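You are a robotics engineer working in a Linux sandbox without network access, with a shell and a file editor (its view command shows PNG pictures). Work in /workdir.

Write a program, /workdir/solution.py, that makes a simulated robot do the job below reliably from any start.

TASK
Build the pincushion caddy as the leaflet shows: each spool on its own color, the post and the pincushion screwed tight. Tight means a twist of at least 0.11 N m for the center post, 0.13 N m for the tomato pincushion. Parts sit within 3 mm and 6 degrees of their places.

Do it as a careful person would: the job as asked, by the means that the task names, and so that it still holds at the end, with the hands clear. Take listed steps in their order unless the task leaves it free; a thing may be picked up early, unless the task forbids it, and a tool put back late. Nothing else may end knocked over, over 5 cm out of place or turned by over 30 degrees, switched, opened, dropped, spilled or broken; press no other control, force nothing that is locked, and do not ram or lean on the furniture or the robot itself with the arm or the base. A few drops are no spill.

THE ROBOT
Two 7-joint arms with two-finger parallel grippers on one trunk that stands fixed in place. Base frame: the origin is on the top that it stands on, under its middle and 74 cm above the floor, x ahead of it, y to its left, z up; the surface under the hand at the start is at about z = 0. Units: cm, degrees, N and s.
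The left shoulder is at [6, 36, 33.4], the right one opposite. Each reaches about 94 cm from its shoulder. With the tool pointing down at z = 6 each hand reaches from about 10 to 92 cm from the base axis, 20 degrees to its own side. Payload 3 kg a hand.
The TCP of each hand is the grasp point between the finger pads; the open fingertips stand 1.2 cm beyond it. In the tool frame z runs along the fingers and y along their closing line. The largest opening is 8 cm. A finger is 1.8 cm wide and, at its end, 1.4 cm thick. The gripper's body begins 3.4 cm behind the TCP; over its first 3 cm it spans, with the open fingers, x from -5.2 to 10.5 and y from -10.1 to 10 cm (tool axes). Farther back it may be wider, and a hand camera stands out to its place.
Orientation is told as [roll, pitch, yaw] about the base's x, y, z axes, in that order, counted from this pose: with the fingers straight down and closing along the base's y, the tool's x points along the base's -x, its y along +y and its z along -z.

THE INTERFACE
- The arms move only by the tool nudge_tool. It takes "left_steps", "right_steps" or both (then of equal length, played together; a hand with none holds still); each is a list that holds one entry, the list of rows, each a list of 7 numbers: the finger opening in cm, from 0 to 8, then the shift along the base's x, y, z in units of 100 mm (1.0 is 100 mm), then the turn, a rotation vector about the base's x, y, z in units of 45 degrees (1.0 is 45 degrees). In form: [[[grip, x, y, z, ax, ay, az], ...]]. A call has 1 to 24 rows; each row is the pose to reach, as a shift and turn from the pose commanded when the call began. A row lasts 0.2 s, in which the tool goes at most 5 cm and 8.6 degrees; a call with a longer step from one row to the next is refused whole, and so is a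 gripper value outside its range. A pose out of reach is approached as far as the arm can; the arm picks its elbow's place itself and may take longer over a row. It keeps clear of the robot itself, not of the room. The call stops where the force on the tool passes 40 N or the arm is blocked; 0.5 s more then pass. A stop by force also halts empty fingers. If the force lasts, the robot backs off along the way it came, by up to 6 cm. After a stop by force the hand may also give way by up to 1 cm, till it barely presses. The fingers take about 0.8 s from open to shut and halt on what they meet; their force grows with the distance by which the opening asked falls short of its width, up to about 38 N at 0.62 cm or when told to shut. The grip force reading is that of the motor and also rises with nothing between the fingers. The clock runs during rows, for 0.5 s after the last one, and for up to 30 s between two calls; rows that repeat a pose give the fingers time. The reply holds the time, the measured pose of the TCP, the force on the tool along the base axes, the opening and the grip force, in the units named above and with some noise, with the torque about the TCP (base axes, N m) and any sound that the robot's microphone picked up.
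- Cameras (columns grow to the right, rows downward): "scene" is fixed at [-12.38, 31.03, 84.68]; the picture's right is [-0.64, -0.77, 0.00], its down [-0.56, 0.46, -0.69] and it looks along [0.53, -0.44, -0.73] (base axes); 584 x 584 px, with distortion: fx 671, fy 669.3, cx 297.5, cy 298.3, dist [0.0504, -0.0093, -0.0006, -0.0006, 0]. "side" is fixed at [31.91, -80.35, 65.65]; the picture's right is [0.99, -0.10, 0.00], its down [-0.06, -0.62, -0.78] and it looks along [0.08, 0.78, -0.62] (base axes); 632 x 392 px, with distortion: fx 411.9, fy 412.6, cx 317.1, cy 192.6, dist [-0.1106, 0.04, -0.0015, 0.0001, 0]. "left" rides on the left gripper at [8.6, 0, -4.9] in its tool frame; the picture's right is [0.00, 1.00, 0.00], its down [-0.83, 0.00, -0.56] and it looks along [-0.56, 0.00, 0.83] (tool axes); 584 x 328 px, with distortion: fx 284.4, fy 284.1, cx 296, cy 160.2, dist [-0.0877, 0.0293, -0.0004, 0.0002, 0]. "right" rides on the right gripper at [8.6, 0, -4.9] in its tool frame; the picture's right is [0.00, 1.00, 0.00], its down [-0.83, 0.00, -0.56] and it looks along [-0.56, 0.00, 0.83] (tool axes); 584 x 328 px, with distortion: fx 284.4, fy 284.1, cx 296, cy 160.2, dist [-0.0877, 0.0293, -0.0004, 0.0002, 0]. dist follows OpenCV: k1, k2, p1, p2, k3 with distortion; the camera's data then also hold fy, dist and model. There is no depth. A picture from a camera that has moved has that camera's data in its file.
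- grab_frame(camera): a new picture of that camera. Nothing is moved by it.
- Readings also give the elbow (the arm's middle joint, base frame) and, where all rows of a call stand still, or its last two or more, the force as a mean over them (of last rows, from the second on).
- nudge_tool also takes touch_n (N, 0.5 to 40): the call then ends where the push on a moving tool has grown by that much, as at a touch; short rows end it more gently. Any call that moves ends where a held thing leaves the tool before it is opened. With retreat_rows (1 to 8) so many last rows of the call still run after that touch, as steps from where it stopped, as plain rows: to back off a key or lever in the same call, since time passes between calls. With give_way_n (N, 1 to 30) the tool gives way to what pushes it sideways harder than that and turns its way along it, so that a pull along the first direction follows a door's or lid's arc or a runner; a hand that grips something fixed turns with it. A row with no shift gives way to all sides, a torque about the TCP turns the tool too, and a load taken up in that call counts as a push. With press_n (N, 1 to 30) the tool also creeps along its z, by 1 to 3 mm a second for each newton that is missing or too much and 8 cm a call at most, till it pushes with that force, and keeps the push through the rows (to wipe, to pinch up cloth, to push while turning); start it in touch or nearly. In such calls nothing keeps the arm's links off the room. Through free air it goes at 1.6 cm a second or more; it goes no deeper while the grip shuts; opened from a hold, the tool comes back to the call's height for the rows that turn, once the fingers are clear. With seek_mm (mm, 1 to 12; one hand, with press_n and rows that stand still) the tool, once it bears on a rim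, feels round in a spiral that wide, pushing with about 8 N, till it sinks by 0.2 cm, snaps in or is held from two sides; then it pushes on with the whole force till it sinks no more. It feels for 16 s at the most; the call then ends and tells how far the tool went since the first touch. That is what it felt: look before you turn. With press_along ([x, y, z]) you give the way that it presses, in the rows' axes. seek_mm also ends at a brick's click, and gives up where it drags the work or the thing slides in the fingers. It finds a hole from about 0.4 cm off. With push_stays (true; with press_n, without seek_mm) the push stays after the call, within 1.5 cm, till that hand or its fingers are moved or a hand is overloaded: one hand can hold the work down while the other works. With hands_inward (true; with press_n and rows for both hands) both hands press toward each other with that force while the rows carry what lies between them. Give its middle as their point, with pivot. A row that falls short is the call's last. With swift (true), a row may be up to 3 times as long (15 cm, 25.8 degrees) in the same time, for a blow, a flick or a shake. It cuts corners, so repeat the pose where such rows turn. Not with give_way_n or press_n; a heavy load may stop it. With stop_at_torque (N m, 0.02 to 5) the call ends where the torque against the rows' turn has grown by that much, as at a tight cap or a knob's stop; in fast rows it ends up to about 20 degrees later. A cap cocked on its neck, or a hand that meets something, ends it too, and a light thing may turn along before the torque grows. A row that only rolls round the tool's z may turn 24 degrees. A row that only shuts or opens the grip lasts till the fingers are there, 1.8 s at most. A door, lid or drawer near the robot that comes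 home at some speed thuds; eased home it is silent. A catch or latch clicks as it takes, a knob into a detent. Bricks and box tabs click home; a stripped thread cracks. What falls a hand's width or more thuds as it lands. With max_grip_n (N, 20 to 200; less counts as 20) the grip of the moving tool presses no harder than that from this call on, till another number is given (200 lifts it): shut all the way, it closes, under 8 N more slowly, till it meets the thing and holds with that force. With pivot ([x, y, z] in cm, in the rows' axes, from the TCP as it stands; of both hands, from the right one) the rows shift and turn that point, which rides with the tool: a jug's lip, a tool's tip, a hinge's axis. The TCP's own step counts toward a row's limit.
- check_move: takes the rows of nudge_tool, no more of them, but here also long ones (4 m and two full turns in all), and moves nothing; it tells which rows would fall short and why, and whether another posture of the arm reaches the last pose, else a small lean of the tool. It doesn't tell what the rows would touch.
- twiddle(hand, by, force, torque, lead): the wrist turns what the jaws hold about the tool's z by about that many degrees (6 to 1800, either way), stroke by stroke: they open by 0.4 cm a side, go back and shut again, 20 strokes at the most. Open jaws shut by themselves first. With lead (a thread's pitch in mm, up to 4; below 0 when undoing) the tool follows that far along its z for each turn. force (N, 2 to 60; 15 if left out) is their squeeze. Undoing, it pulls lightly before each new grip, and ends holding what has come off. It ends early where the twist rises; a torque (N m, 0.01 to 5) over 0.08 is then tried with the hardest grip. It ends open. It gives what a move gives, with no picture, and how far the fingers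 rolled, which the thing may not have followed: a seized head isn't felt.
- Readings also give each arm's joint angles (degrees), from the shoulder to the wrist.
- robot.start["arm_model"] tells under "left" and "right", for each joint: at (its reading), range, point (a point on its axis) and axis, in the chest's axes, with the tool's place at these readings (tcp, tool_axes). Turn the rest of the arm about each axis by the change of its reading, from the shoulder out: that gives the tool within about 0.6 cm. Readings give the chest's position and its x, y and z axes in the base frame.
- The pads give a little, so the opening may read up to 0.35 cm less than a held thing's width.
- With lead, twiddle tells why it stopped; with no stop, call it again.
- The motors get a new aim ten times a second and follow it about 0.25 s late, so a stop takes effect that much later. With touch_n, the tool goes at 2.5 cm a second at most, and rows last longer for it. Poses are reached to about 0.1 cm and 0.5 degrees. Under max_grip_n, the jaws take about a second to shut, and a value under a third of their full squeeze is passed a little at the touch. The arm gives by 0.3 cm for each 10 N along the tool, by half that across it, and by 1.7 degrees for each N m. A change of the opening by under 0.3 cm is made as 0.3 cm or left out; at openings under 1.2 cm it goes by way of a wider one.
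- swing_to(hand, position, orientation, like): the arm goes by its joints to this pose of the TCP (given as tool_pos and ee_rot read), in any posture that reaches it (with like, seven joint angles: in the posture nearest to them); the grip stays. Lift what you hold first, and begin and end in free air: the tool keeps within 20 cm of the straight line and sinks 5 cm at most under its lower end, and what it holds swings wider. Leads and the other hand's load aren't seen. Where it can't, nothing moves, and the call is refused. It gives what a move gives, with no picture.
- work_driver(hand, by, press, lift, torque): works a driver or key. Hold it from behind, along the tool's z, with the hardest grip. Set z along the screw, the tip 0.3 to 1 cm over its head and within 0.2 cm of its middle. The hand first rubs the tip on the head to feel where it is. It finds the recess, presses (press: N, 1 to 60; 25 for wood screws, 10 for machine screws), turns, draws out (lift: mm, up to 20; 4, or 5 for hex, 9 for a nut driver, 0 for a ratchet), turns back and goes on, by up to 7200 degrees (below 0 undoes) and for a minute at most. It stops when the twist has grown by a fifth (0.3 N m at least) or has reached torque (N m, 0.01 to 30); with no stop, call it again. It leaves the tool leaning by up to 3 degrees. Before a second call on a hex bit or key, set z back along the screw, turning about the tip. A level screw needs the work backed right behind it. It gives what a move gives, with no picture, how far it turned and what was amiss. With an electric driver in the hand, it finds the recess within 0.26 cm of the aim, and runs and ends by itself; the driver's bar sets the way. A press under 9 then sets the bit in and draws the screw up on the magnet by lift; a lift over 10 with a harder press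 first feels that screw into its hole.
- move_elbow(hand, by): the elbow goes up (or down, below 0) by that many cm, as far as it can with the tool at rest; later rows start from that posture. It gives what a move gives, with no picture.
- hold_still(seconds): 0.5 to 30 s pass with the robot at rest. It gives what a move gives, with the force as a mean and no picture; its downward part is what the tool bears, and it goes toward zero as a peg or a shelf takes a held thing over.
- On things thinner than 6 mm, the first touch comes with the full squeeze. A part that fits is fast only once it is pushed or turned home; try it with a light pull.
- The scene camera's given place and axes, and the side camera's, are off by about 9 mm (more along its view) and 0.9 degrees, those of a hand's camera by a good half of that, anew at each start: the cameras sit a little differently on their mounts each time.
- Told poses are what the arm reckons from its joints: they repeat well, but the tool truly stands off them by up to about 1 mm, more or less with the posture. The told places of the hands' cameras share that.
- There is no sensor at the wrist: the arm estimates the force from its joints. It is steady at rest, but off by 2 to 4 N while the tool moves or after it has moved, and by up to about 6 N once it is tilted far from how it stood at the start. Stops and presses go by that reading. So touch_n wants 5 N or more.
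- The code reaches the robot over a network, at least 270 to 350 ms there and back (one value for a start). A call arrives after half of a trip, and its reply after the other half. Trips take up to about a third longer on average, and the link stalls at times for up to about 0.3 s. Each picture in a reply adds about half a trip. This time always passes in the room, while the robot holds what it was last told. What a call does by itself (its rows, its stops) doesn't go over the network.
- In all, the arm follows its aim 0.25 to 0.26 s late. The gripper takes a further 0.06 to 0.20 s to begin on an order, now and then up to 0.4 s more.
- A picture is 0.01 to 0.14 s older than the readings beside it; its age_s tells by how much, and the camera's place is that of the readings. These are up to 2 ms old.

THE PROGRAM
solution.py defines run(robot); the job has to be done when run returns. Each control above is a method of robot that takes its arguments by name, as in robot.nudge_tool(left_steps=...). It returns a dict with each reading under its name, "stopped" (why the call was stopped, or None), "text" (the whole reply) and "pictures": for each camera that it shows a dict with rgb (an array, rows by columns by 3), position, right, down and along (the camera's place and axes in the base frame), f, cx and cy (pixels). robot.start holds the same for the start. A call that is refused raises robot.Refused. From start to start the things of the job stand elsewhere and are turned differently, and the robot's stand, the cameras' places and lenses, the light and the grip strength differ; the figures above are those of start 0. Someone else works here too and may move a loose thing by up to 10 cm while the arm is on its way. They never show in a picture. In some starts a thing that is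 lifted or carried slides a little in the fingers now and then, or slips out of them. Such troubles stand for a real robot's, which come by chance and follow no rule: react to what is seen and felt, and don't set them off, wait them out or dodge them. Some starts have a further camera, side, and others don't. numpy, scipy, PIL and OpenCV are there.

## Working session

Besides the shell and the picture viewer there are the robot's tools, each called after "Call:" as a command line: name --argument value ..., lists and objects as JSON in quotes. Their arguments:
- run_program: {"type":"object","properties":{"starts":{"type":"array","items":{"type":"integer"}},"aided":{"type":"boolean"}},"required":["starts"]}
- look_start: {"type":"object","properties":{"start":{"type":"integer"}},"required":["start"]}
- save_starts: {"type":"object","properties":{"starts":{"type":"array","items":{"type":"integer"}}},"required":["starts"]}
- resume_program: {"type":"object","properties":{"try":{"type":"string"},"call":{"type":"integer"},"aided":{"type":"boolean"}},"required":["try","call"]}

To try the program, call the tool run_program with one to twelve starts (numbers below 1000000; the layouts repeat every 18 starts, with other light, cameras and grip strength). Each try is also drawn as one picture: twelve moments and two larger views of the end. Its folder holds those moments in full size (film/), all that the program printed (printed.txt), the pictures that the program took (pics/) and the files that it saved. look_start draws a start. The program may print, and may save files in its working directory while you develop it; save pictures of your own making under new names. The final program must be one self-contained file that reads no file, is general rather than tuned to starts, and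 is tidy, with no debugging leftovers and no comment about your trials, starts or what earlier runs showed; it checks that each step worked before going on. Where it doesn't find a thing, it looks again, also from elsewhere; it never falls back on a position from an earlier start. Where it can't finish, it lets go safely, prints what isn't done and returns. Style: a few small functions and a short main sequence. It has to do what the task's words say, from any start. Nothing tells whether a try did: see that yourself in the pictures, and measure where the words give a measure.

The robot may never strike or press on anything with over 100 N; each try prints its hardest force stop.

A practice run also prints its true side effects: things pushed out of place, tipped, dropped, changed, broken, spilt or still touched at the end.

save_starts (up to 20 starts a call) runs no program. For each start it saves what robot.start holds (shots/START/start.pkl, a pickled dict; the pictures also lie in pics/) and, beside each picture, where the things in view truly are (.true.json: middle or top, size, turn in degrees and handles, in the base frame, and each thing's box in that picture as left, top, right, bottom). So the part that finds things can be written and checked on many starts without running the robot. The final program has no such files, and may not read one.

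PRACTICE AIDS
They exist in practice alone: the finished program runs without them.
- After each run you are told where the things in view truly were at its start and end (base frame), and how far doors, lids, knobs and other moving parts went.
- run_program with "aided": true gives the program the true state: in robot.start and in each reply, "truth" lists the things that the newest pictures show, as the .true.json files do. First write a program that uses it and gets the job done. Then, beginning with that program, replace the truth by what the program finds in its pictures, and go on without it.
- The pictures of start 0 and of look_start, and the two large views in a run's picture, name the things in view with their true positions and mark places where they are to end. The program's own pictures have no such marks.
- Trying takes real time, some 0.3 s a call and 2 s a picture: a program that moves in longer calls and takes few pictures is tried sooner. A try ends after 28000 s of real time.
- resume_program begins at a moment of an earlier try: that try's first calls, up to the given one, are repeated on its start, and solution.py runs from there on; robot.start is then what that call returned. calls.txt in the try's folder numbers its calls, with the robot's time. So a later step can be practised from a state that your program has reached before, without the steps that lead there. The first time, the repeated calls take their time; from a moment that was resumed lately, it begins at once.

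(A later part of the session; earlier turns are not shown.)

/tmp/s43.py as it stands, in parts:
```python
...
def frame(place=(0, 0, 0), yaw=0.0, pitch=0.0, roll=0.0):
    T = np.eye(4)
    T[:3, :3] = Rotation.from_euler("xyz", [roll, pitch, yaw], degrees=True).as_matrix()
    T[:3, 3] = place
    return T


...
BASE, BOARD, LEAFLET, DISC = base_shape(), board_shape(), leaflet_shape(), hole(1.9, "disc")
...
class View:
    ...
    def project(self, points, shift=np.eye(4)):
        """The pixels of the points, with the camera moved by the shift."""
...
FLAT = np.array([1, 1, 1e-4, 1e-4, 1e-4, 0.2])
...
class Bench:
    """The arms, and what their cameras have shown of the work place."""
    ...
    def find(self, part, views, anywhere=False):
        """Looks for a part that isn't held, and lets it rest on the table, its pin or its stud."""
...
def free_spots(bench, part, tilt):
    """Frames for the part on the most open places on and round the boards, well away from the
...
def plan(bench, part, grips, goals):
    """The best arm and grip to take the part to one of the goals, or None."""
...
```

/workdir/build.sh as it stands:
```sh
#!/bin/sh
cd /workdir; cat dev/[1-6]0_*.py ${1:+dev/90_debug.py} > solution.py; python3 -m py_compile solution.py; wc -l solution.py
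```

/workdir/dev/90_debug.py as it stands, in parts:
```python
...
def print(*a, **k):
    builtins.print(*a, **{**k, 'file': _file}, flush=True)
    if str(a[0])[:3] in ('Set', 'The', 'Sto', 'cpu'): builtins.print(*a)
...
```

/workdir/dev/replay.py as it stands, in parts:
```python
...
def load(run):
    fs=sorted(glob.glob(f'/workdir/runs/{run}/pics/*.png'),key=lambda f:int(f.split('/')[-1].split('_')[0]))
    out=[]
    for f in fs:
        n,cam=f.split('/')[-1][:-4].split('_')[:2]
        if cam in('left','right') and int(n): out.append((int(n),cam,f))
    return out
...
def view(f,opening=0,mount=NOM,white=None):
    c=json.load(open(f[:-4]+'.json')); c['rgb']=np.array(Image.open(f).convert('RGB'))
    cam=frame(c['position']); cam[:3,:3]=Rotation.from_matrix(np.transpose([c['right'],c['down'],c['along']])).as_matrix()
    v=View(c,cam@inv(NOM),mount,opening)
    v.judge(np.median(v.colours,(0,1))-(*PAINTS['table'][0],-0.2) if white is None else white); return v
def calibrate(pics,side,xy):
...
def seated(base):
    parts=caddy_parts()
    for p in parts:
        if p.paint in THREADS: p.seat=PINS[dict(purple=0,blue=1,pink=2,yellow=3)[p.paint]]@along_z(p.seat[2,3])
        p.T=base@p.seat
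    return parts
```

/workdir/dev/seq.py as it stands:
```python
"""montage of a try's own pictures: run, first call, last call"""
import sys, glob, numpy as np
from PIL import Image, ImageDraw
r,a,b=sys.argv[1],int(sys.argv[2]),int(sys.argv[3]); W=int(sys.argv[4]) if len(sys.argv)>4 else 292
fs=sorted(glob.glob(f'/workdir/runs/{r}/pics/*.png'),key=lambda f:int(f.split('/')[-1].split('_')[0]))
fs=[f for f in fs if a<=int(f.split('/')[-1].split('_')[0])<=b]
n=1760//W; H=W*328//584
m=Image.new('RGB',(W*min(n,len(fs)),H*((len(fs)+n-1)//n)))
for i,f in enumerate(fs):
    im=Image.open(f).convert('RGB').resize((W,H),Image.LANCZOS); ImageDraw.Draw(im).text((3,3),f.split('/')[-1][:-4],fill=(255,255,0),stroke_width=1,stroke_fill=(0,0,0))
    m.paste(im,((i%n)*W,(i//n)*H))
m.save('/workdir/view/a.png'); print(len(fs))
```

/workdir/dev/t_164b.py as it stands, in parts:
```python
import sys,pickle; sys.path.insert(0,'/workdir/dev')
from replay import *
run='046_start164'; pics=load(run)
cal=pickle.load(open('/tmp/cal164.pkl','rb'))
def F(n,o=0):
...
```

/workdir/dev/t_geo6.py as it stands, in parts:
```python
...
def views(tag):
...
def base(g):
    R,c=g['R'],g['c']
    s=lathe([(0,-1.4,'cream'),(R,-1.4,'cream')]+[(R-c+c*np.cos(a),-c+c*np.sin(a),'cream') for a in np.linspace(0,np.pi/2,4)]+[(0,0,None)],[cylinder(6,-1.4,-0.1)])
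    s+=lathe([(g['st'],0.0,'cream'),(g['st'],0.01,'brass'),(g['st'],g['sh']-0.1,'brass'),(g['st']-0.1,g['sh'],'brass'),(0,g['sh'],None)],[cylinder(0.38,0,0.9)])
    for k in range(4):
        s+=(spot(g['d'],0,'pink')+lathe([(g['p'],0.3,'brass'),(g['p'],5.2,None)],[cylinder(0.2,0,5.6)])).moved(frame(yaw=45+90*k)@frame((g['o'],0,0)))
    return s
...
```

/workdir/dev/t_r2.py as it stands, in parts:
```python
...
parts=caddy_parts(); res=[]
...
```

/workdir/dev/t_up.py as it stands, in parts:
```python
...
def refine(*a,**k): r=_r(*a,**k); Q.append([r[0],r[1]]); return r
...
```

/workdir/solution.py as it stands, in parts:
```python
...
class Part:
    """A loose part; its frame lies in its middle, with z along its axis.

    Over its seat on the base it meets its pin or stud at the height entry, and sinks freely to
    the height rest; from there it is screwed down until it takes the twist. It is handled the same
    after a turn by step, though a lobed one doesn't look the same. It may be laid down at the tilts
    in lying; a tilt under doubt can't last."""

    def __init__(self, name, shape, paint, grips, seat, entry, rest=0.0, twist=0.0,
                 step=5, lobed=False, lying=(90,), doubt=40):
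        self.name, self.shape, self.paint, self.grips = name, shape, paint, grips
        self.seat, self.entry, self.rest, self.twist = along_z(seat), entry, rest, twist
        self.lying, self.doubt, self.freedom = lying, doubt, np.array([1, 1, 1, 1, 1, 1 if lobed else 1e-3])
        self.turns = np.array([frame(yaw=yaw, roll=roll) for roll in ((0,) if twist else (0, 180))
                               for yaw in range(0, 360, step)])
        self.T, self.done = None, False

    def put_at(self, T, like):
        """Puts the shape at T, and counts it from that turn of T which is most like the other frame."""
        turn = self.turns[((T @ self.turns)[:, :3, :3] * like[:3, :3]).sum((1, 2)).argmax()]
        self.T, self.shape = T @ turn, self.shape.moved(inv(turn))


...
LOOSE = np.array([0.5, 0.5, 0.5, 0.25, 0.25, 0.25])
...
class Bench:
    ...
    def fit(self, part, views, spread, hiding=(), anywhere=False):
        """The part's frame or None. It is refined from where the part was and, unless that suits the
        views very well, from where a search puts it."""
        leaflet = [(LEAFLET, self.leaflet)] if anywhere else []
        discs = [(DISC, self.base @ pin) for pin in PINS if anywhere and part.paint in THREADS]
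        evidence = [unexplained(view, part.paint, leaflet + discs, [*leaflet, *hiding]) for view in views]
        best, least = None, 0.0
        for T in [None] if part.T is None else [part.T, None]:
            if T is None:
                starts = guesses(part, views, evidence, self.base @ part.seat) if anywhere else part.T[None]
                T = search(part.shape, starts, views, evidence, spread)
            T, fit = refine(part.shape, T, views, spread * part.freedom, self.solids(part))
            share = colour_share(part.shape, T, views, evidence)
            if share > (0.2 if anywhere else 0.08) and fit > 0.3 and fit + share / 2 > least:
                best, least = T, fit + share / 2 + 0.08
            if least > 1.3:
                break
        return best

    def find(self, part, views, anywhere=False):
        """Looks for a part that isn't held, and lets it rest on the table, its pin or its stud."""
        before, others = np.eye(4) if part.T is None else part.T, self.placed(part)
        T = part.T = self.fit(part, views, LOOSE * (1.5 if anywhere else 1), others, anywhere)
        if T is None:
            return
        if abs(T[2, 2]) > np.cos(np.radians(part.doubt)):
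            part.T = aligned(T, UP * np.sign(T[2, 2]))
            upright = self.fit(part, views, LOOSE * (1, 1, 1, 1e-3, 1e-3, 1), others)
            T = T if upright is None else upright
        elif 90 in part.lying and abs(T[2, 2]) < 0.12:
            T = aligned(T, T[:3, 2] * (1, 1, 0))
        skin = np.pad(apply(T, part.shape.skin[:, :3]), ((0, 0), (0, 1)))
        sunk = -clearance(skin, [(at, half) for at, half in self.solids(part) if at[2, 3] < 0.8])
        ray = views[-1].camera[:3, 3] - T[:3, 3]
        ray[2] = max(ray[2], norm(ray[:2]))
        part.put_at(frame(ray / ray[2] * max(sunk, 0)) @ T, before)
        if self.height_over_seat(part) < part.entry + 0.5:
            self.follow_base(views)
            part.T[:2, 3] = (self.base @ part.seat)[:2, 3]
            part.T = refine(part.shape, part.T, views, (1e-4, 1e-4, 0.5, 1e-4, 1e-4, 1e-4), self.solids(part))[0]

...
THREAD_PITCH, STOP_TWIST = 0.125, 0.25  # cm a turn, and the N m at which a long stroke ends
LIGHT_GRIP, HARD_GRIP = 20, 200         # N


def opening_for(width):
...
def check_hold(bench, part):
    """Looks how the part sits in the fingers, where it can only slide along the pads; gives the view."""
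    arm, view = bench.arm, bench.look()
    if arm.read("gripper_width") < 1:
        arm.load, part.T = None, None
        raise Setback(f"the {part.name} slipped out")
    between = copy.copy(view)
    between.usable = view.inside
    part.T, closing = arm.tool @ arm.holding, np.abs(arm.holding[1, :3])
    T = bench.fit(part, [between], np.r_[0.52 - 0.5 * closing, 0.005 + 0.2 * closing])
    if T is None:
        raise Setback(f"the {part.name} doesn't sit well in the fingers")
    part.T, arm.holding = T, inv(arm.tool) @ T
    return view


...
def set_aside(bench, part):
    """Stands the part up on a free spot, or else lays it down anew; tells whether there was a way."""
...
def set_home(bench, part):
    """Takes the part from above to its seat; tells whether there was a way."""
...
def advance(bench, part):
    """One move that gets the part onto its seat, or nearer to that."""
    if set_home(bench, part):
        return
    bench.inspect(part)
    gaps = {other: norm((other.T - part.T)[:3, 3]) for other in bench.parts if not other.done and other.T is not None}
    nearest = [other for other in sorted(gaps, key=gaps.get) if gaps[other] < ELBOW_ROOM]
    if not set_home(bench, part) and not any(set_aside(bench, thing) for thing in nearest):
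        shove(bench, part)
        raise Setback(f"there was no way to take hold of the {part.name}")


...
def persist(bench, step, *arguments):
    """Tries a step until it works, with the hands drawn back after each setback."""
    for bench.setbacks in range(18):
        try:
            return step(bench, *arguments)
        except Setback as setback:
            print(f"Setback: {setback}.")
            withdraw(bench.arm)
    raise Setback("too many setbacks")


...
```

```bash
cd /workdir; python3 - <<'EOF'
import sys; sys.path.insert(0,'dev'); from ed import *
sub(B,'''        """The part's frame or None. It is refined from where the part was and, unless that suits the
        views very well, from where a search puts it."""''','''        """The part's frame or None, and how well it suits the views. It is refined from where the part
        was and, unless that suits them very well, from where a search puts it."""''')
sub(B,'''            if least > 1.3:
                break
        return best
''','''            if least > 1.3:
                break
        return best, least
''')
sub(B,'''        T = part.T = self.fit(part, views, LOOSE * (1.5 if anywhere else 1), others, anywhere)
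        if T is None:
            return
''','''        T, suits = self.fit(part, views, LOOSE * (1.5 if anywhere else 1), others, anywhere)
        part.T = T
        if T is None:
            return
''')
sub(B,'''            upright = self.fit(part, views, LOOSE * (1, 1, 1, 1e-3, 1e-3, 1), others)
            T = T if upright is None else upright
''','''            upright, upright_suits = self.fit(part, views, LOOSE * (1, 1, 1, 1e-3, 1e-3, 1), others)
            T = upright if upright_suits > suits - 0.3 else T
''')
sub(W,"    T = bench.fit(part, [between],","    T, _ = bench.fit(part, [between],")
sub(S,"in lying; a tilt under doubt can't last.","in lying; a tilt under doubt counts only where it shows clearly.")
sub(W,'''    """One move that gets the part onto its seat, or nearer to that."""
    if set_home(bench, part):
        return
''','''    """One move that gets the part onto its seat, or nearer to that; as a last resort it is pushed elsewhere."""
    stuck = bench.setbacks in (TRIES - 9, TRIES - 5) and norm((part.T - bench.base)[:2, 3]) > 9
    if not stuck and set_home(bench, part):
        return
''')
sub(W,"    if not set_home(bench, part) and not any(set_aside(bench, thing) for thing in nearest):","    if stuck or not (set_home(bench, part) or any(set_aside(bench, thing) for thing in nearest)):")
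sub(W,"range(18):","range(TRIES):")
sub(W,"LIGHT_GRIP, HARD_GRIP = 20, 200         # N\n","LIGHT_GRIP, HARD_GRIP = 20, 200         # N\nTRIES = 18                              # for each step\n")
EOF
./build.sh; awk 'length>120' solution.py; grep -n "\.fit(" solution.py; cp solution.py dev/solution_047.py; diff solution.py dev/solution_045.py
cat > dev/shim.py <<'EOF'
import pickle,json,sys,numpy as np
s=pickle.load(open(f'shots/{sys.argv[1]}/start.pkl','rb'))
keep=json.dumps({k:s[k] for k in ('arm_model','chest position','chest axes')},default=lambda o:np.asarray(o).tolist())
open('solution.py','a').write(f'''

_run = run
def run(robot):
    import json
    for k, v in json.loads({keep!r}).items(): robot.start.setdefault(k, v)
    robot.start["pictures"] = {{s: robot.grab_frame(camera=s)["pictures"][s] for s in ("left", "right")}}
    _run(robot)
''')
EOF
python3 dev/shim.py 164; sed -n 575,615p runs/046_start164/calls.txt | tr '\n' ';'; python3 - <<'EOF'
import glob
print([f.split('/')[-1] for f in sorted(glob.glob('/workdir/runs/046_start164/pics/*.png'),key=lambda f:int(f.split('/')[-1].split('_')[0]))][:34])
EOF
awk '$1>466 && /grab/{printf "%s ",$1}' runs/046_start164/calls.txt | cut -d' ' -f1-34
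```

```text
1342 solution.py
913:        T, suits = self.fit(part, views, LOOSE * (1.5 if anywhere else 1), others, anywhere)
919:            upright, upright_suits = self.fit(part, views, LOOSE * (1, 1, 1, 1e-3, 1e-3, 1), others)
1091:    T, _ = bench.fit(part, [between], np.r_[0.52 - 0.5 * closing, 0.005 + 0.2 * closing])
494c494
<     in lying; a tilt under doubt counts only where it shows clearly."""
---
>     in lying; a tilt under doubt can't last."""
892,893c892,893
<         """The part's frame or None, and how well it suits the views. It is refined from where the part
<         was and, unless that suits them very well, from where a search puts it."""
---
>         """The part's frame or None. It is refined from where the part was and, unless that suits the
>         views very well, from where a search puts it."""
908c908
<         return best, least
---
>         return best
913,914c913
<         T, suits = self.fit(part, views, LOOSE * (1.5 if anywhere else 1), others, anywhere)
<         part.T = T
---
>         T = part.T = self.fit(part, views, LOOSE * (1.5 if anywhere else 1), others, anywhere)
919,920c918,919
<             upright, upright_suits = self.fit(part, views, LOOSE * (1, 1, 1, 1e-3, 1e-3, 1), others)
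<             T = upright if upright_suits > suits - 0.3 else T
---
>             upright = self.fit(part, views, LOOSE * (1, 1, 1, 1e-3, 1e-3, 1), others)
>             T = T if upright is None else upright
982d980
< TRIES = 18                              # for each step
1091c1089
<     T, _ = bench.fit(part, [between], np.r_[0.52 - 0.5 * closing, 0.005 + 0.2 * closing])
---
>     T = bench.fit(part, [between], np.r_[0.52 - 0.5 * closing, 0.005 + 0.2 * closing])
1223,1225c1221,1222
<     """One move that gets the part onto its seat, or nearer to that; as a last resort it is pushed elsewhere."""
<     stuck = bench.setbacks in (TRIES - 9, TRIES - 5) and norm((part.T - bench.base)[:2, 3]) > 9
<     if not stuck and set_home(bench, part):
---
>     """One move that gets the part onto its seat, or nearer to that."""
>     if set_home(bench, part):
1230c1227
<     if stuck or not (set_home(bench, part) or any(set_aside(bench, thing) for thing in nearest)):
---
>     if not set_home(bench, part) and not any(set_aside(bench, thing) for thing in nearest):
1305c1302
<     for bench.setbacks in range(TRIES):
---
>     for bench.setbacks in range(18):
575 1405.9 s nudge_tool;576 1407.8 s swing_to;577 1409.5 s swing_to;578 1410.8 s hold_still;579 1411.2 s grab_frame;580 1416.0 s nudge_tool;581 1418.3 s swing_to;582 1419.9 s swing_to;583 1421.2 s hold_still;584 1421.6 s grab_frame;585 1427.8 s nudge_tool;586 1429.1 s hold_still;587 1429.4 s grab_frame;588 1432.9 s nudge_tool;589 1434.3 s nudge_tool;590 1436.0 s nudge_tool;591 1437.6 s nudge_tool;592 1438.9 s hold_still;593 1439.2 s grab_frame;594 1440.7 s nudge_tool;595 1441.9 s nudge_tool;596 1444.3 s swing_to;597 1446.5 s swing_to;598 1448.6 s swing_to;599 1450.7 s swing_to;600 1452.8 s swing_to;601 1454.2 s hold_still;602 1454.5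 s grab_frame;603 1457.1 s swing_to;604 1458.4 s hold_still;605 1458.7 s grab_frame;606 1461.1 s swing_to;607 1462.4 s hold_still;608 1462.7 s grab_frame;609 1491.9 s nudge_tool;610 1494.5 s swing_to;611 1495.8 s hold_still;612 1496.1 s grab_frame;613 1502.3 s nudge_tool;614 1503.6 s hold_still;615 1503.9 s grab_frame;['519_left.png', '520_right.png', '531_left.png', '534_left.png', '538_left.png', '541_left.png', '544_left.png', '550_left.png', '554_left.png', '557_left.png', '560_left.png', '567_right.png', '570_right.png', '575_right.png', '578_right.png', '581_right.png', '586_right.png', '589_right.png', '592_right.png', '595_right.png', '601_right.png', '604_right.png', '625_right.png', '629_right.png', '634_right.png', '639_right.png', '643_right.png', '649_right.png', '658_right.png', '661_right.png', '664_right.png', '668_right.png', '672_right.png', '679_right.png']
467 468 479 482 486 489 492 498 501 504 507 514 517 521 524 527 532 535 538 541 546 549 570 574 579 584 587 593 602 605 608 612 615 622
```

Call:
resume_program --try "046_start164" --call 601

```text
start 164: the program ran to its end; ended at 2631 s after 522 calls; force stops 0; side effects: none; picture: runs/047_start164/film.png
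truly, at the start (base frame, cm): silk spool middle [33.4, 24.2, 3.2], turned -21.0 degrees; silk spool middle [19.7, 21.4, 3.2], turned 56.0 degrees; silk spool middle [10.9, 20.0, 1.4], turned 82.0 degrees; silk spool middle [36.5, 31.1, 3.2], turned 47.0 degrees; petal plate middle [32.0, -13.0, 2.5], turned -90.0 degrees; center post middle [34.8, -20.1, 4.2], turned -29.0 degrees; tomato pincushion middle [16.1, -14.3, 3.1], turned 95.0 degrees; caddy leaflet middle [53.4, 10.0, 13.3], turned -83.0 degrees; caddy parts board middle [27.0, -13.5, 1.1], turned -90.0 degrees; caddy spool board middle [27.0, 25.5, 0.5], turned -90.0 degrees; caddy base middle [27.0, 6.0, 3.8], turned -90.0 degrees; caddy cutting mat middle [27.0, 6.0, 0.2], turned -90.0 degrees
truly, at the end (base frame, cm): silk spool middle [24.0, 3.1, 3.8], turned 156.0 degrees; silk spool middle [29.9, 8.8, 3.8], turned -5.0 degrees; silk spool middle [29.8, 3.0, 3.8], turned 148.0 degrees; silk spool middle [24.2, 8.8, 3.8], turned -37.0 degrees; petal plate middle [27.0, 5.9, 6.6], turned -91.0 degrees; center post middle [27.0, 5.9, 4.9], turned -22.0 degrees; tomato pincushion middle [27.0, 5.9, 8.9], turned 134.0 degrees
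The center post is tight at 0.21 N m.
Setback: the yellow spool isn't where it was.
The pincushion is tight at 0.33 N m.
The caddy is built.
```

```bash
cd /workdir; ./build.sh; cmp solution.py dev/solution_047.py && echo clean; mkdir -p dev/v047; cp dev/[1-6]0_*.py dev/v047/; ls runs/047_start164/pics | grep png | sort -n | tr '\n' ' ' | cut -c1-900; python3 dev/seq.py 047_start164 750 900 292
```

```text
1342 solution.py
clean
659_left.png 660_right.png 671_left.png 674_left.png 678_left.png 681_left.png 685_left.png 691_left.png 694_left.png 697_left.png 700_left.png 707_right.png 710_right.png 715_right.png 718_right.png 721_right.png 726_right.png 729_right.png 732_right.png 735_right.png 741_right.png 745_right.png 762_right.png 767_right.png 770_right.png 773_right.png 777_right.png 783_right.png 792_left.png 795_left.png 801_left.png 806_left.png 813_left.png 817_left.png 821_left.png 825_left.png 828_left.png 835_left.png 841_left.png 848_left.png 853_left.png 856_left.png 863_left.png 866_left.png 869_left.png 875_left.png 878_left.png 884_left.png 888_left.png 891_left.png 899_left.png 907_right.png 910_right.png 916_right.png 923_right.png 926_right.png 934_right.png 939_right.png 942_right.png 948_right.png 952_right.png 955_right.png 963_right.png 967_right.png 970_right.png 977_right.png 981_right
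29
```

View /workdir/view/a.png

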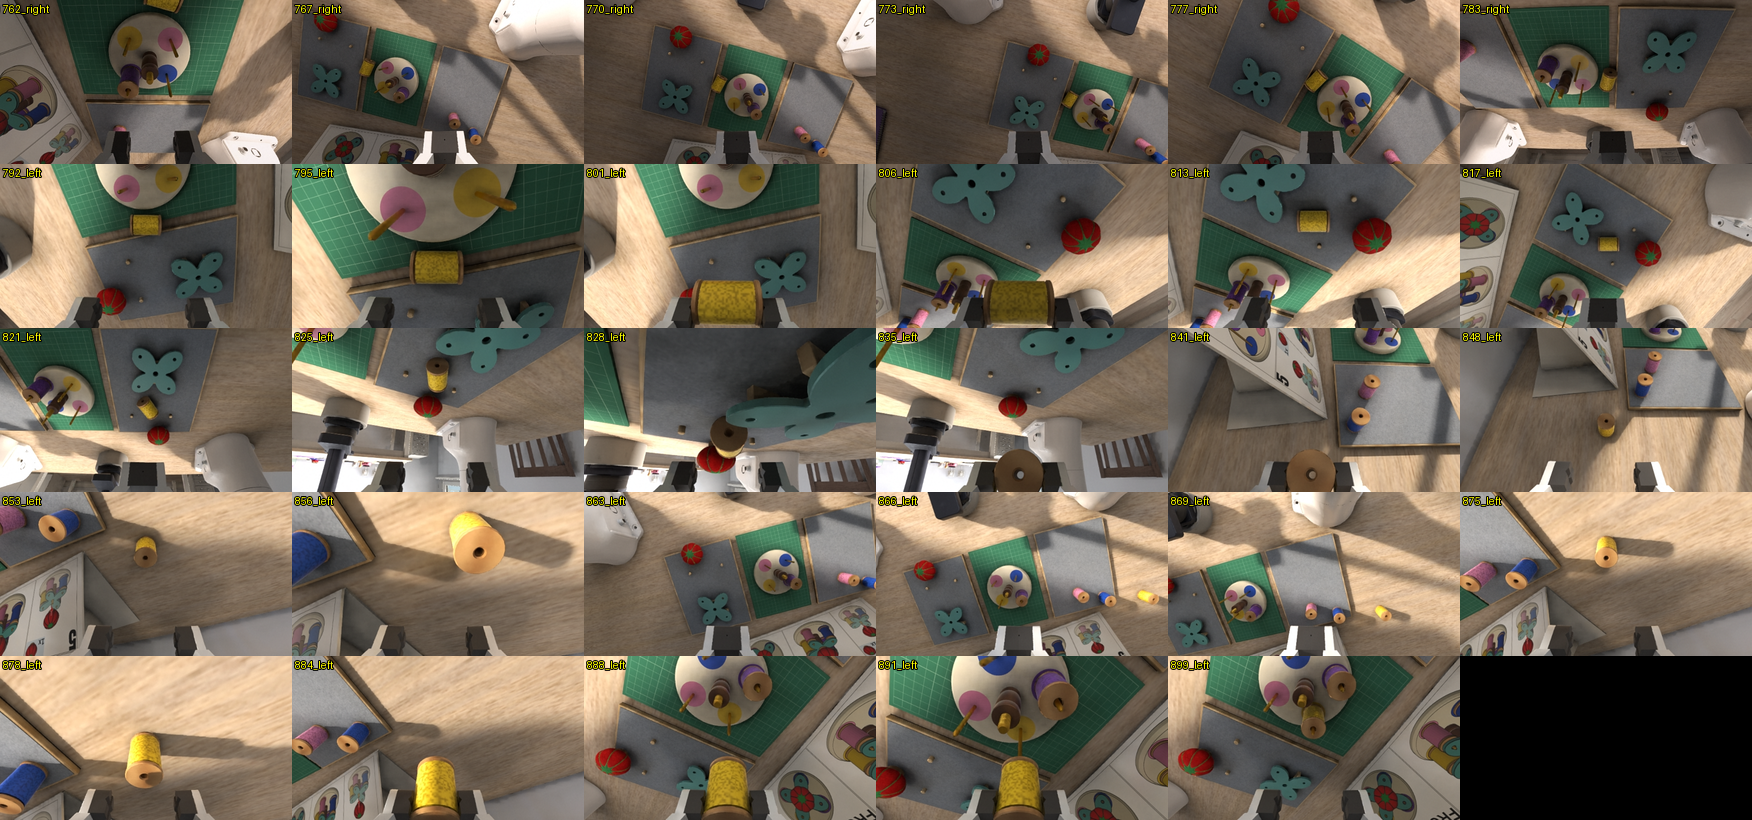

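```bash
cd /workdir; python3 dev/seq.py 047_start164 650 762 292; sed -n 595,604p runs/047_start164/calls.txt | tr '\n' ';'
```

```text
23
595 1441.9 s nudge_tool;596 1444.3 s swing_to;597 1446.5 s swing_to;598 1448.6 s swing_to;599 1450.7 s swing_to;600 1452.9 s swing_to;601 1454.2 s hold_still;602 1454.5 s grab_frame;603 1455.0 s grab_frame;604 1456.3 s nudge_tool;
```

View /workdir/view/a.png

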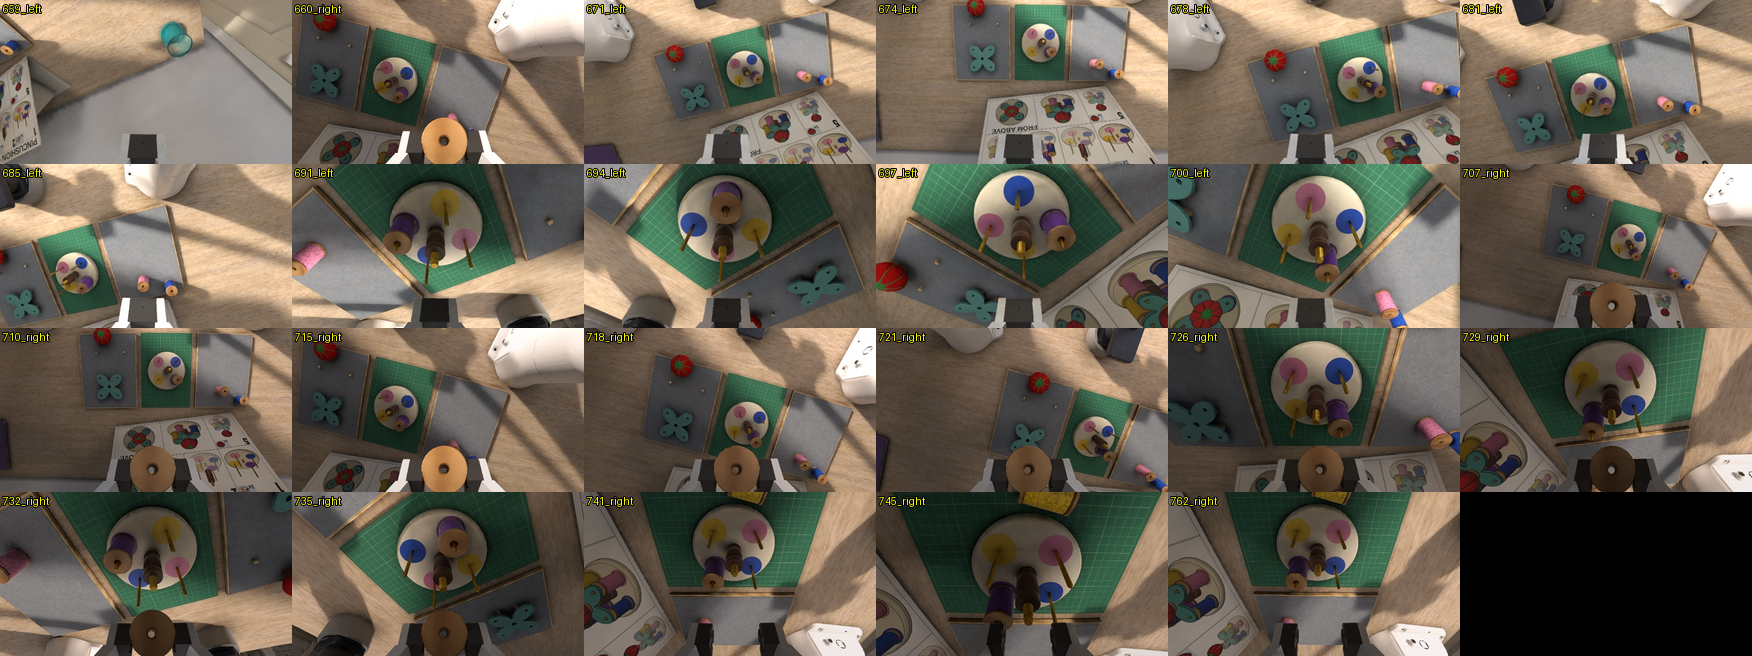

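```bash
cd /workdir; export OMP_NUM_THREADS=1 OPENBLAS_NUM_THREADS=1; cat > dev/t_164c.py <<'EOF'
import sys,pickle; sys.path.insert(0,'/workdir/dev')
from replay import *
run='046_start164'; pics=load(run)
cal=pickle.load(open('/tmp/cal164.pkl','rb'))
def F(n,o=0):
    k,c,f=[p for p in pics if p[0]==n][0]; return view(f,o,cal[c][1],cal[c][2])
class Rb: start=pickle.load(open('/workdir/shots/164/start.pkl','rb'))
b=Bench(Rb); b.base=cal['right'][0]; b.leaflet=frame((53.4,10,13.3),7); b.boards=[frame((27,-13.5,1)),frame((27,25.5,1))]
S_=seated(b.base)
for p,s in zip(b.parts,S_): p.seat=s.seat
for p in b.parts[:2]: p.T,p.done=b.base@p.seat,True
for p,xyz in zip(b.parts[3:],((33.4,24.2,3.2),(36.5,31.1,3.2),(32,-13,2.5),(16.1,-14.3,3.1))): p.T=frame(xyz)
sp=b.parts[2]
def tl(T): return np.degrees(np.arccos(abs(T[2,2])))
for far,near in (((658,661,664),(668,672)),((679,682,685),(689,692)),((700,703,706),(710,713)),((738,741,744),(749,752)),((761,764,767),(772,775))):
    sp.T=None; b.find(sp,[F(n) for n in far],True); out=f'{sp.T[:3,3]} {tl(sp.T):.0f}'
    for n in near:
        before=sp.T; b.find(sp,[F(n,4.3)]); out+=f' -> {sp.T[:3,3]} {tl(sp.T):.0f} moved {norm((sp.T-before)[:3,3]):.2f} dot {sp.T[:3,2]@before[:3,2]:.3f}'
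    print(out,flush=True)
seats=b.base@sp.seat@sp.turns
for k in range(3):
    o=plan(b,sp,[g for g in sp.grips if g[1][2,2]<-0.99],seats[seats[:,2,2]>0]); print('home',None if o is None else (round(o[0],1),o[1].side,(o[3]@o[2][1])[:3,2]))
    o=plan(b,sp,sp.grips[:4],free_spots(b,sp,0)); print('aside',None if o is None else (round(o[0],1),o[1].side,(o[3]@o[2][1])[:3,2]))
EOF
python3 dev/t_164c.py
```

```text
[15.34 15.38  2.69] 38 -> [15.38 15.42  2.86] 38 moved 0.17 dot 1.000 -> [15.36 15.37  2.76] 39 moved 0.11 dot 1.000
[15.33 15.38  2.66] 38 -> [15.33 15.39  2.86] 38 moved 0.20 dot 1.000 -> [15.3  15.36  2.79] 39 moved 0.08 dot 1.000
[15.33 15.41  2.61] 38 -> [15.3  15.38  2.86] 38 moved 0.26 dot 1.000 -> [15.31 15.34  2.82] 38 moved 0.06 dot 1.000
[15.34 15.4   2.64] 38 -> [15.45 15.49  2.86] 38 moved 0.26 dot 1.000 -> [15.45 15.44  2.81] 38 moved 0.07 dot 1.000
[15.33 15.41  2.62] 38 -> [15.42 15.44  2.86] 38 moved 0.26 dot 1.000 -> [15.42 15.38  2.8 ] 38 moved 0.09 dot 1.000
home None
aside (np.float64(3.0), 'right', array([-0.17,  0.33, -0.93]))
home None
aside (np.float64(3.1), 'right', array([-0.17,  0.33, -0.93]))
home None
aside (np.float64(3.1), 'right', array([-0.23,  0.29, -0.93]))
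```

Call:
run_program --starts '[167,168,169,170,171,172]'

```text
start 167: the program ran to its end; ended at 1416 s after 632 calls; force stops 0; side effects: none; picture: runs/048_start167/film.png
truly, at the start (base frame, cm): silk spool middle [15.2, 24.7, 3.2], turned 173.0 degrees; silk spool middle [17.5, 18.3, 1.7], turned 169.0 degrees; silk spool middle [36.5, 38.1, 3.2], turned 87.0 degrees; silk spool middle [33.9, 22.2, 3.2], turned -130.0 degrees; petal plate middle [31.9, -8.5, 2.5], turned -91.0 degrees; center post middle [27.6, -17.3, 4.2], turned 53.0 degrees; tomato pincushion middle [20.7, -16.6, 3.1], turned -118.0 degrees; caddy leaflet middle [53.9, 12.8, 13.3], turned -99.0 degrees; caddy spool board middle [27.0, 30.5, 0.5], turned -90.0 degrees; caddy base middle [27.0, 11.0, 3.8], turned -90.0 degrees; caddy parts board middle [26.9, -8.9, 1.1], turned -91.0 degrees; caddy cutting mat middle [27.0, 11.0, 0.2], turned -90.0 degrees
truly, at the end (base frame, cm): silk spool middle [24.1, 8.3, 3.8], turned -109.0 degrees; silk spool middle [29.9, 13.9, 3.8], turned -174.0 degrees; silk spool middle [29.8, 8.2, 3.8], turned 118.0 degrees; silk spool middle [24.2, 14.0, 3.8], turned -103.0 degrees; petal plate middle [27.0, 11.1, 6.6], turned -1.0 degrees; center post middle [27.0, 11.1, 4.9], turned 6.0 degrees; tomato pincushion middle [27.0, 11.1, 8.9], turned -112.0 degrees
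Setback: swing_to was refused: it found no way there; nothing moved.
The center post is tight at 0.20 N m.
The pincushion is tight at 0.35 N m.
The caddy is built.

start 168: the program ran to its end; ended at 1726 s after 743 calls; force stops 0; side effects: none; picture: runs/048_start168/film.png
truly, at the start (base frame, cm): silk spool middle [38.1, 31.9, 3.2], turned -136.0 degrees; silk spool middle [36.6, 13.1, 1.7], turned 178.0 degrees; silk spool middle [17.4, 24.0, 3.2], turned -144.0 degrees; silk spool middle [20.3, 38.4, 1.4], turned 4.0 degrees; petal plate middle [32.0, -13.0, 2.5], turned -90.0 degrees; center post middle [35.2, -4.4, 4.2], turned 104.0 degrees; tomato pincushion middle [12.8, -5.7, 2.3], turned -101.0 degrees; caddy leaflet middle [54.3, 9.4, 13.3], turned -84.0 degrees; caddy parts board middle [27.0, -13.5, 1.1], turned -90.0 degrees; caddy spool board middle [27.1, 25.8, 0.5], turned -90.0 degrees; caddy base middle [27.0, 6.0, 3.8], turned -90.0 degrees; caddy cutting mat middle [27.0, 6.0, 0.2], turned -90.0 degrees
truly, at the end (base frame, cm): silk spool middle [24.1, 3.3, 3.8], turned -142.0 degrees; silk spool middle [30.0, 8.9, 3.8], turned 166.0 degrees; silk spool middle [29.9, 3.2, 3.8], turned 152.0 degrees; silk spool middle [24.3, 9.0, 3.8], turned -167.0 degrees; petal plate middle [27.1, 6.0, 6.6], turned -91.0 degrees; center post middle [27.1, 6.1, 4.9], turned 173.0 degrees; tomato pincushion middle [27.1, 6.1, 8.9], turned -153.0 degrees
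The center post is tight at 0.22 N m.
The pincushion is tight at 0.28 N m.
The caddy is built.

start 169: the program ran to its end; ended at 1367 s after 617 calls; force stops 0; side effects: none; picture: runs/048_start169/film.png
truly, at the start (base frame, cm): silk spool middle [43.3, 27.3, 3.2], turned -97.0 degrees; silk spool middle [21.1, 26.1, 3.2], turned -34.0 degrees; silk spool middle [24.0, 12.8, 3.2], turned -86.0 degrees; silk spool middle [37.3, 20.7, 3.2], turned 100.0 degrees; petal plate middle [37.0, -20.0, 2.5], turned -89.0 degrees; center post middle [43.7, -6.8, 1.4], turned 0.0 degrees; tomato pincushion middle [25.6, -27.4, 3.1], turned 15.0 degrees; caddy leaflet middle [59.8, -0.9, 13.3], turned -94.0 degrees; caddy spool board middle [32.0, 20.5, 0.5], turned -90.0 degrees; caddy parts board middle [32.1, -20.5, 1.1], turned -89.0 degrees; caddy base middle [32.0, 1.0, 3.8], turned -90.0 degrees; caddy cutting mat middle [32.0, 1.0, 0.2], turned -90.0 degrees
truly, at the end (base frame, cm): silk spool middle [29.1, -1.8, 3.8], turned -50.0 degrees; silk spool middle [34.9, 3.7, 3.8], turned -151.0 degrees; silk spool middle [34.7, -1.9, 3.8], turned -30.0 degrees; silk spool middle [29.2, 3.8, 3.8], turned 156.0 degrees; petal plate middle [31.9, 0.9, 6.6], turned -91.0 degrees; center post middle [32.0, 1.0, 4.9], turned -166.0 degrees; tomato pincushion middle [32.0, 1.0, 8.9], turned 35.0 degrees
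The center post is tight at 0.21 N m.
Setback: the blue spool isn't where it was.
The pincushion is tight at 0.27 N m.
The caddy is built.

start 170: the program ran to its end; ended at 1434 s after 646 calls; force stops 0; side effects: none; picture: runs/048_start170/film.png
truly, at the start (base frame, cm): silk spool middle [43.9, 12.9, 1.7], turned -179.0 degrees; silk spool middle [35.6, 38.0, 1.4], turned -173.0 degrees; silk spool middle [23.8, 20.6, 3.2], turned -64.0 degrees; silk spool middle [40.5, 22.5, 3.2], turned -77.0 degrees; petal plate middle [37.0, -15.7, 2.5], turned -94.0 degrees; center post middle [30.1, -23.5, 4.2], turned -46.0 degrees; tomato pincushion middle [21.6, -20.2, 3.1], turned 95.0 degrees; caddy leaflet middle [61.3, 8.1, 13.3], turned -88.0 degrees; caddy spool board middle [32.0, 25.5, 0.5], turned -90.0 degrees; caddy base middle [32.0, 6.0, 3.8], turned -90.0 degrees; caddy cutting mat middle [32.0, 6.0, 0.2], turned -90.0 degrees
truly, at the end (base frame, cm): silk spool middle [28.9, 3.8, 3.8], turned 139.0 degrees; silk spool middle [35.2, 8.5, 3.8], turned -151.0 degrees; silk spool middle [34.5, 2.9, 3.8], turned -9.0 degrees; silk spool middle [29.7, 9.4, 3.8], turned -104.0 degrees; petal plate middle [32.0, 6.1, 6.6], turned -99.0 degrees; center post middle [32.1, 6.1, 4.9], turned -20.0 degrees; tomato pincushion middle [32.1, 6.1, 8.9], turned 85.0 degrees
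The center post is tight at 0.21 N m.
Setback: the pink spool slipped out.
Setback: the blue spool slipped out.
Setback: the blue spool slipped out.
The pincushion is tight at 0.38 N m.
The caddy is built.

start 171: the program ran to its end; ended at 1144 s after 531 calls; force stops 0; side effects: none; picture: runs/048_start171/film.png
truly, at the start (base frame, cm): silk spool middle [32.5, 20.2, 3.2], turned 16.0 degrees; silk spool middle [24.1, 22.3, 3.2], turned -119.0 degrees; silk spool middle [25.9, 7.1, 3.2], turned -161.0 degrees; silk spool middle [39.3, 18.8, 3.2], turned 44.0 degrees; petal plate middle [37.4, -23.1, 2.5], turned -90.0 degrees; center post middle [21.7, -15.4, 4.2], turned -101.0 degrees; tomato pincushion middle [21.7, -23.6, 3.1], turned 145.0 degrees; caddy leaflet middle [59.4, -5.1, 13.3], turned -87.0 degrees; caddy parts board middle [32.4, -23.6, 1.1], turned -90.0 degrees; caddy base middle [32.0, -4.0, 3.8], turned -90.0 degrees; caddy cutting mat middle [32.0, -4.0, 0.2], turned -90.0 degrees; caddy spool board middle [32.1, 16.2, 0.5], turned -92.0 degrees
truly, at the end (base frame, cm): silk spool middle [29.1, -6.7, 3.8], turned -99.0 degrees; silk spool middle [34.8, -1.1, 3.8], turned 144.0 degrees; silk spool middle [34.7, -6.8, 3.8], turned -115.0 degrees; silk spool middle [29.2, -1.0, 3.8], turned 129.0 degrees; petal plate middle [31.9, -3.9, 6.6], turned -91.0 degrees; center post middle [32.0, -3.9, 4.9], turned -65.0 degrees; tomato pincushion middle [32.0, -3.9, 8.9], turned 180.0 degrees
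The center post is tight at 0.22 N m.
The pincushion is tight at 0.27 N m.
The caddy is built.

start 172: the program ran to its end; ended at 1585 s after 708 calls; force stops 0; side effects: none; picture: runs/048_start172/film.png
truly, at the start (base frame, cm): silk spool middle [43.1, 22.6, 3.2], turned -137.0 degrees; silk spool middle [30.6, 23.2, 3.2], turned -9.0 degrees; silk spool middle [16.6, 24.3, 1.4], turned -89.0 degrees; silk spool middle [15.7, 4.9, 1.4], turned 112.0 degrees; petal plate middle [37.0, -23.0, 2.5], turned -90.0 degrees; center post middle [15.0, -24.3, 1.1], turned -92.0 degrees; tomato pincushion middle [20.8, -12.4, 2.4], turned -113.0 degrees; caddy leaflet middle [58.9, -7.7, 13.3], turned -90.0 degrees; caddy parts board middle [32.0, -23.5, 1.1], turned -90.0 degrees; caddy base middle [32.0, -4.0, 3.8], turned -90.0 degrees
truly, at the end (base frame, cm): silk spool middle [29.0, -6.9, 3.8], turned -91.0 degrees; silk spool middle [35.0, -1.2, 3.8], turned -122.0 degrees; silk spool middle [34.8, -7.0, 3.8], turned -115.0 degrees; silk spool middle [29.3, -1.1, 3.8], turned 16.0 degrees; petal plate middle [31.9, -4.0, 6.6], turned -91.0 degrees; center post middle [32.0, -4.0, 4.9], turned 2.0 degrees; tomato pincushion middle [32.0, -4.0, 8.9], turned -124.0 degrees
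The center post is tight at 0.25 N m.
Setback: the yellow spool isn't where it was.
The pincushion is tight at 0.35 N m.
The caddy is built.
```

```bash
cd /workdir; export OMP_NUM_THREADS=1 OPENBLAS_NUM_THREADS=1; python3 dev/ends.py 048_start167,27,11 048_start168,27,6 048_start169,32,1 048_start170,32,6 048_start171,32,-4 048_start172,32,-4; cat > dev/t_yaw.py <<'EOF'
import sys; sys.path.insert(0,'/workdir/dev')
from replay import *
run=sys.argv[1]; xy=tuple(map(float,sys.argv[2:4])); pics=load(run)
cal={s:calibrate(pics,s,xy) for s in ('left','right')}
T=cal['left'][0]; last=None
for n,c,f in pics[9:]:
    v=view(f,4,cal[c][1],cal[c][2]); u=v.project(T[None,:3,3])[0]
    if not(80<u[0]<500 and 40<u[1]<260): continue
    U,ft=refine(BASE,T,[v],FLAT,reaches=(10,6,3,2))
    if ft>0.45: T=U; print(n,c[0],'%.1f/%.2f'%(np.degrees(np.arctan2(T[1,0],T[0,0])),ft),end=' | ')
EOF
python3 dev/t_yaw.py 048_start170 32 6; echo; awk '{printf "%s:%s ", $1,substr($4,1,1)}' runs/048_start170/calls.txt | cut -c1-200; awk '/grab/{if($1-p>12) print "gap",p,$1,$1-p; p=$1}' runs/048_start170/calls.txt
```

```text
56 r 0.0/1.00 | 60 r 0.0/1.00 | 65 r -0.0/1.00 | 69 r 0.0/1.00 | 72 r 0.0/1.00 | 78 r 0.0/0.99 | 82 r 0.0/0.98 | 85 r 0.0/1.00 | 89 r 0.0/0.99 | 112 l 0.1/1.00 | 115 l 0.1/0.83 | 123 l 0.1/0.90 | 128 l 0.2/0.91 | 131 l 0.1/0.80 | 247 l -0.1/0.90 | 259 l 0.1/0.74 | 264 l -0.1/0.73 | 273 l -0.3/0.68 | 279 l -0.1/0.80 | 310 r -0.2/0.88 | 313 r -0.2/0.85 | 321 r -0.2/0.74 | 339 r -0.3/0.71 | 342 r -0.3/0.62 | 351 r -0.2/0.66 | 355 r -0.1/0.65 | 360 r -0.2/0.56 | 365 r -0.4/0.53 | 374 r -0.4/0.51 | 384 r -0.3/0.70 | 387 r -0.1/0.71 | 390 r -0.3/0.74 | 408 r -0.2/0.65 | 411 r -0.2/0.57 | 420 r -0.2/0.60 | 442 r -0.3/0.59 | 445 r -0.2/0.61 | 448 r -0.2/0.67 | 469 r -0.2/0.60 | 472 r -0.1/0.60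 | 475 r -0.3/0.64 | 493 r -0.2/0.58 | 496 r -0.1/0.54 | 505 r -0.2/0.45 | 522 r -0.2/0.52 | 
1:n 2:n 3:n 4:n 5:s 6:s 7:s 8:h 9:g 10:s 11:h 12:g 13:n 14:s 15:h 16:g 17:s 18:h 19:g 20:s 21:h 22:g 23:s 24:s 25:s 26:n 27:h 28:g 29:n 30:h 31:g 32:n 33:h 34:g 35:n 36:h 37:g 38:s 39:s 40:s 41:s 42:s
gap 107 212 105
gap 519 644 125
```

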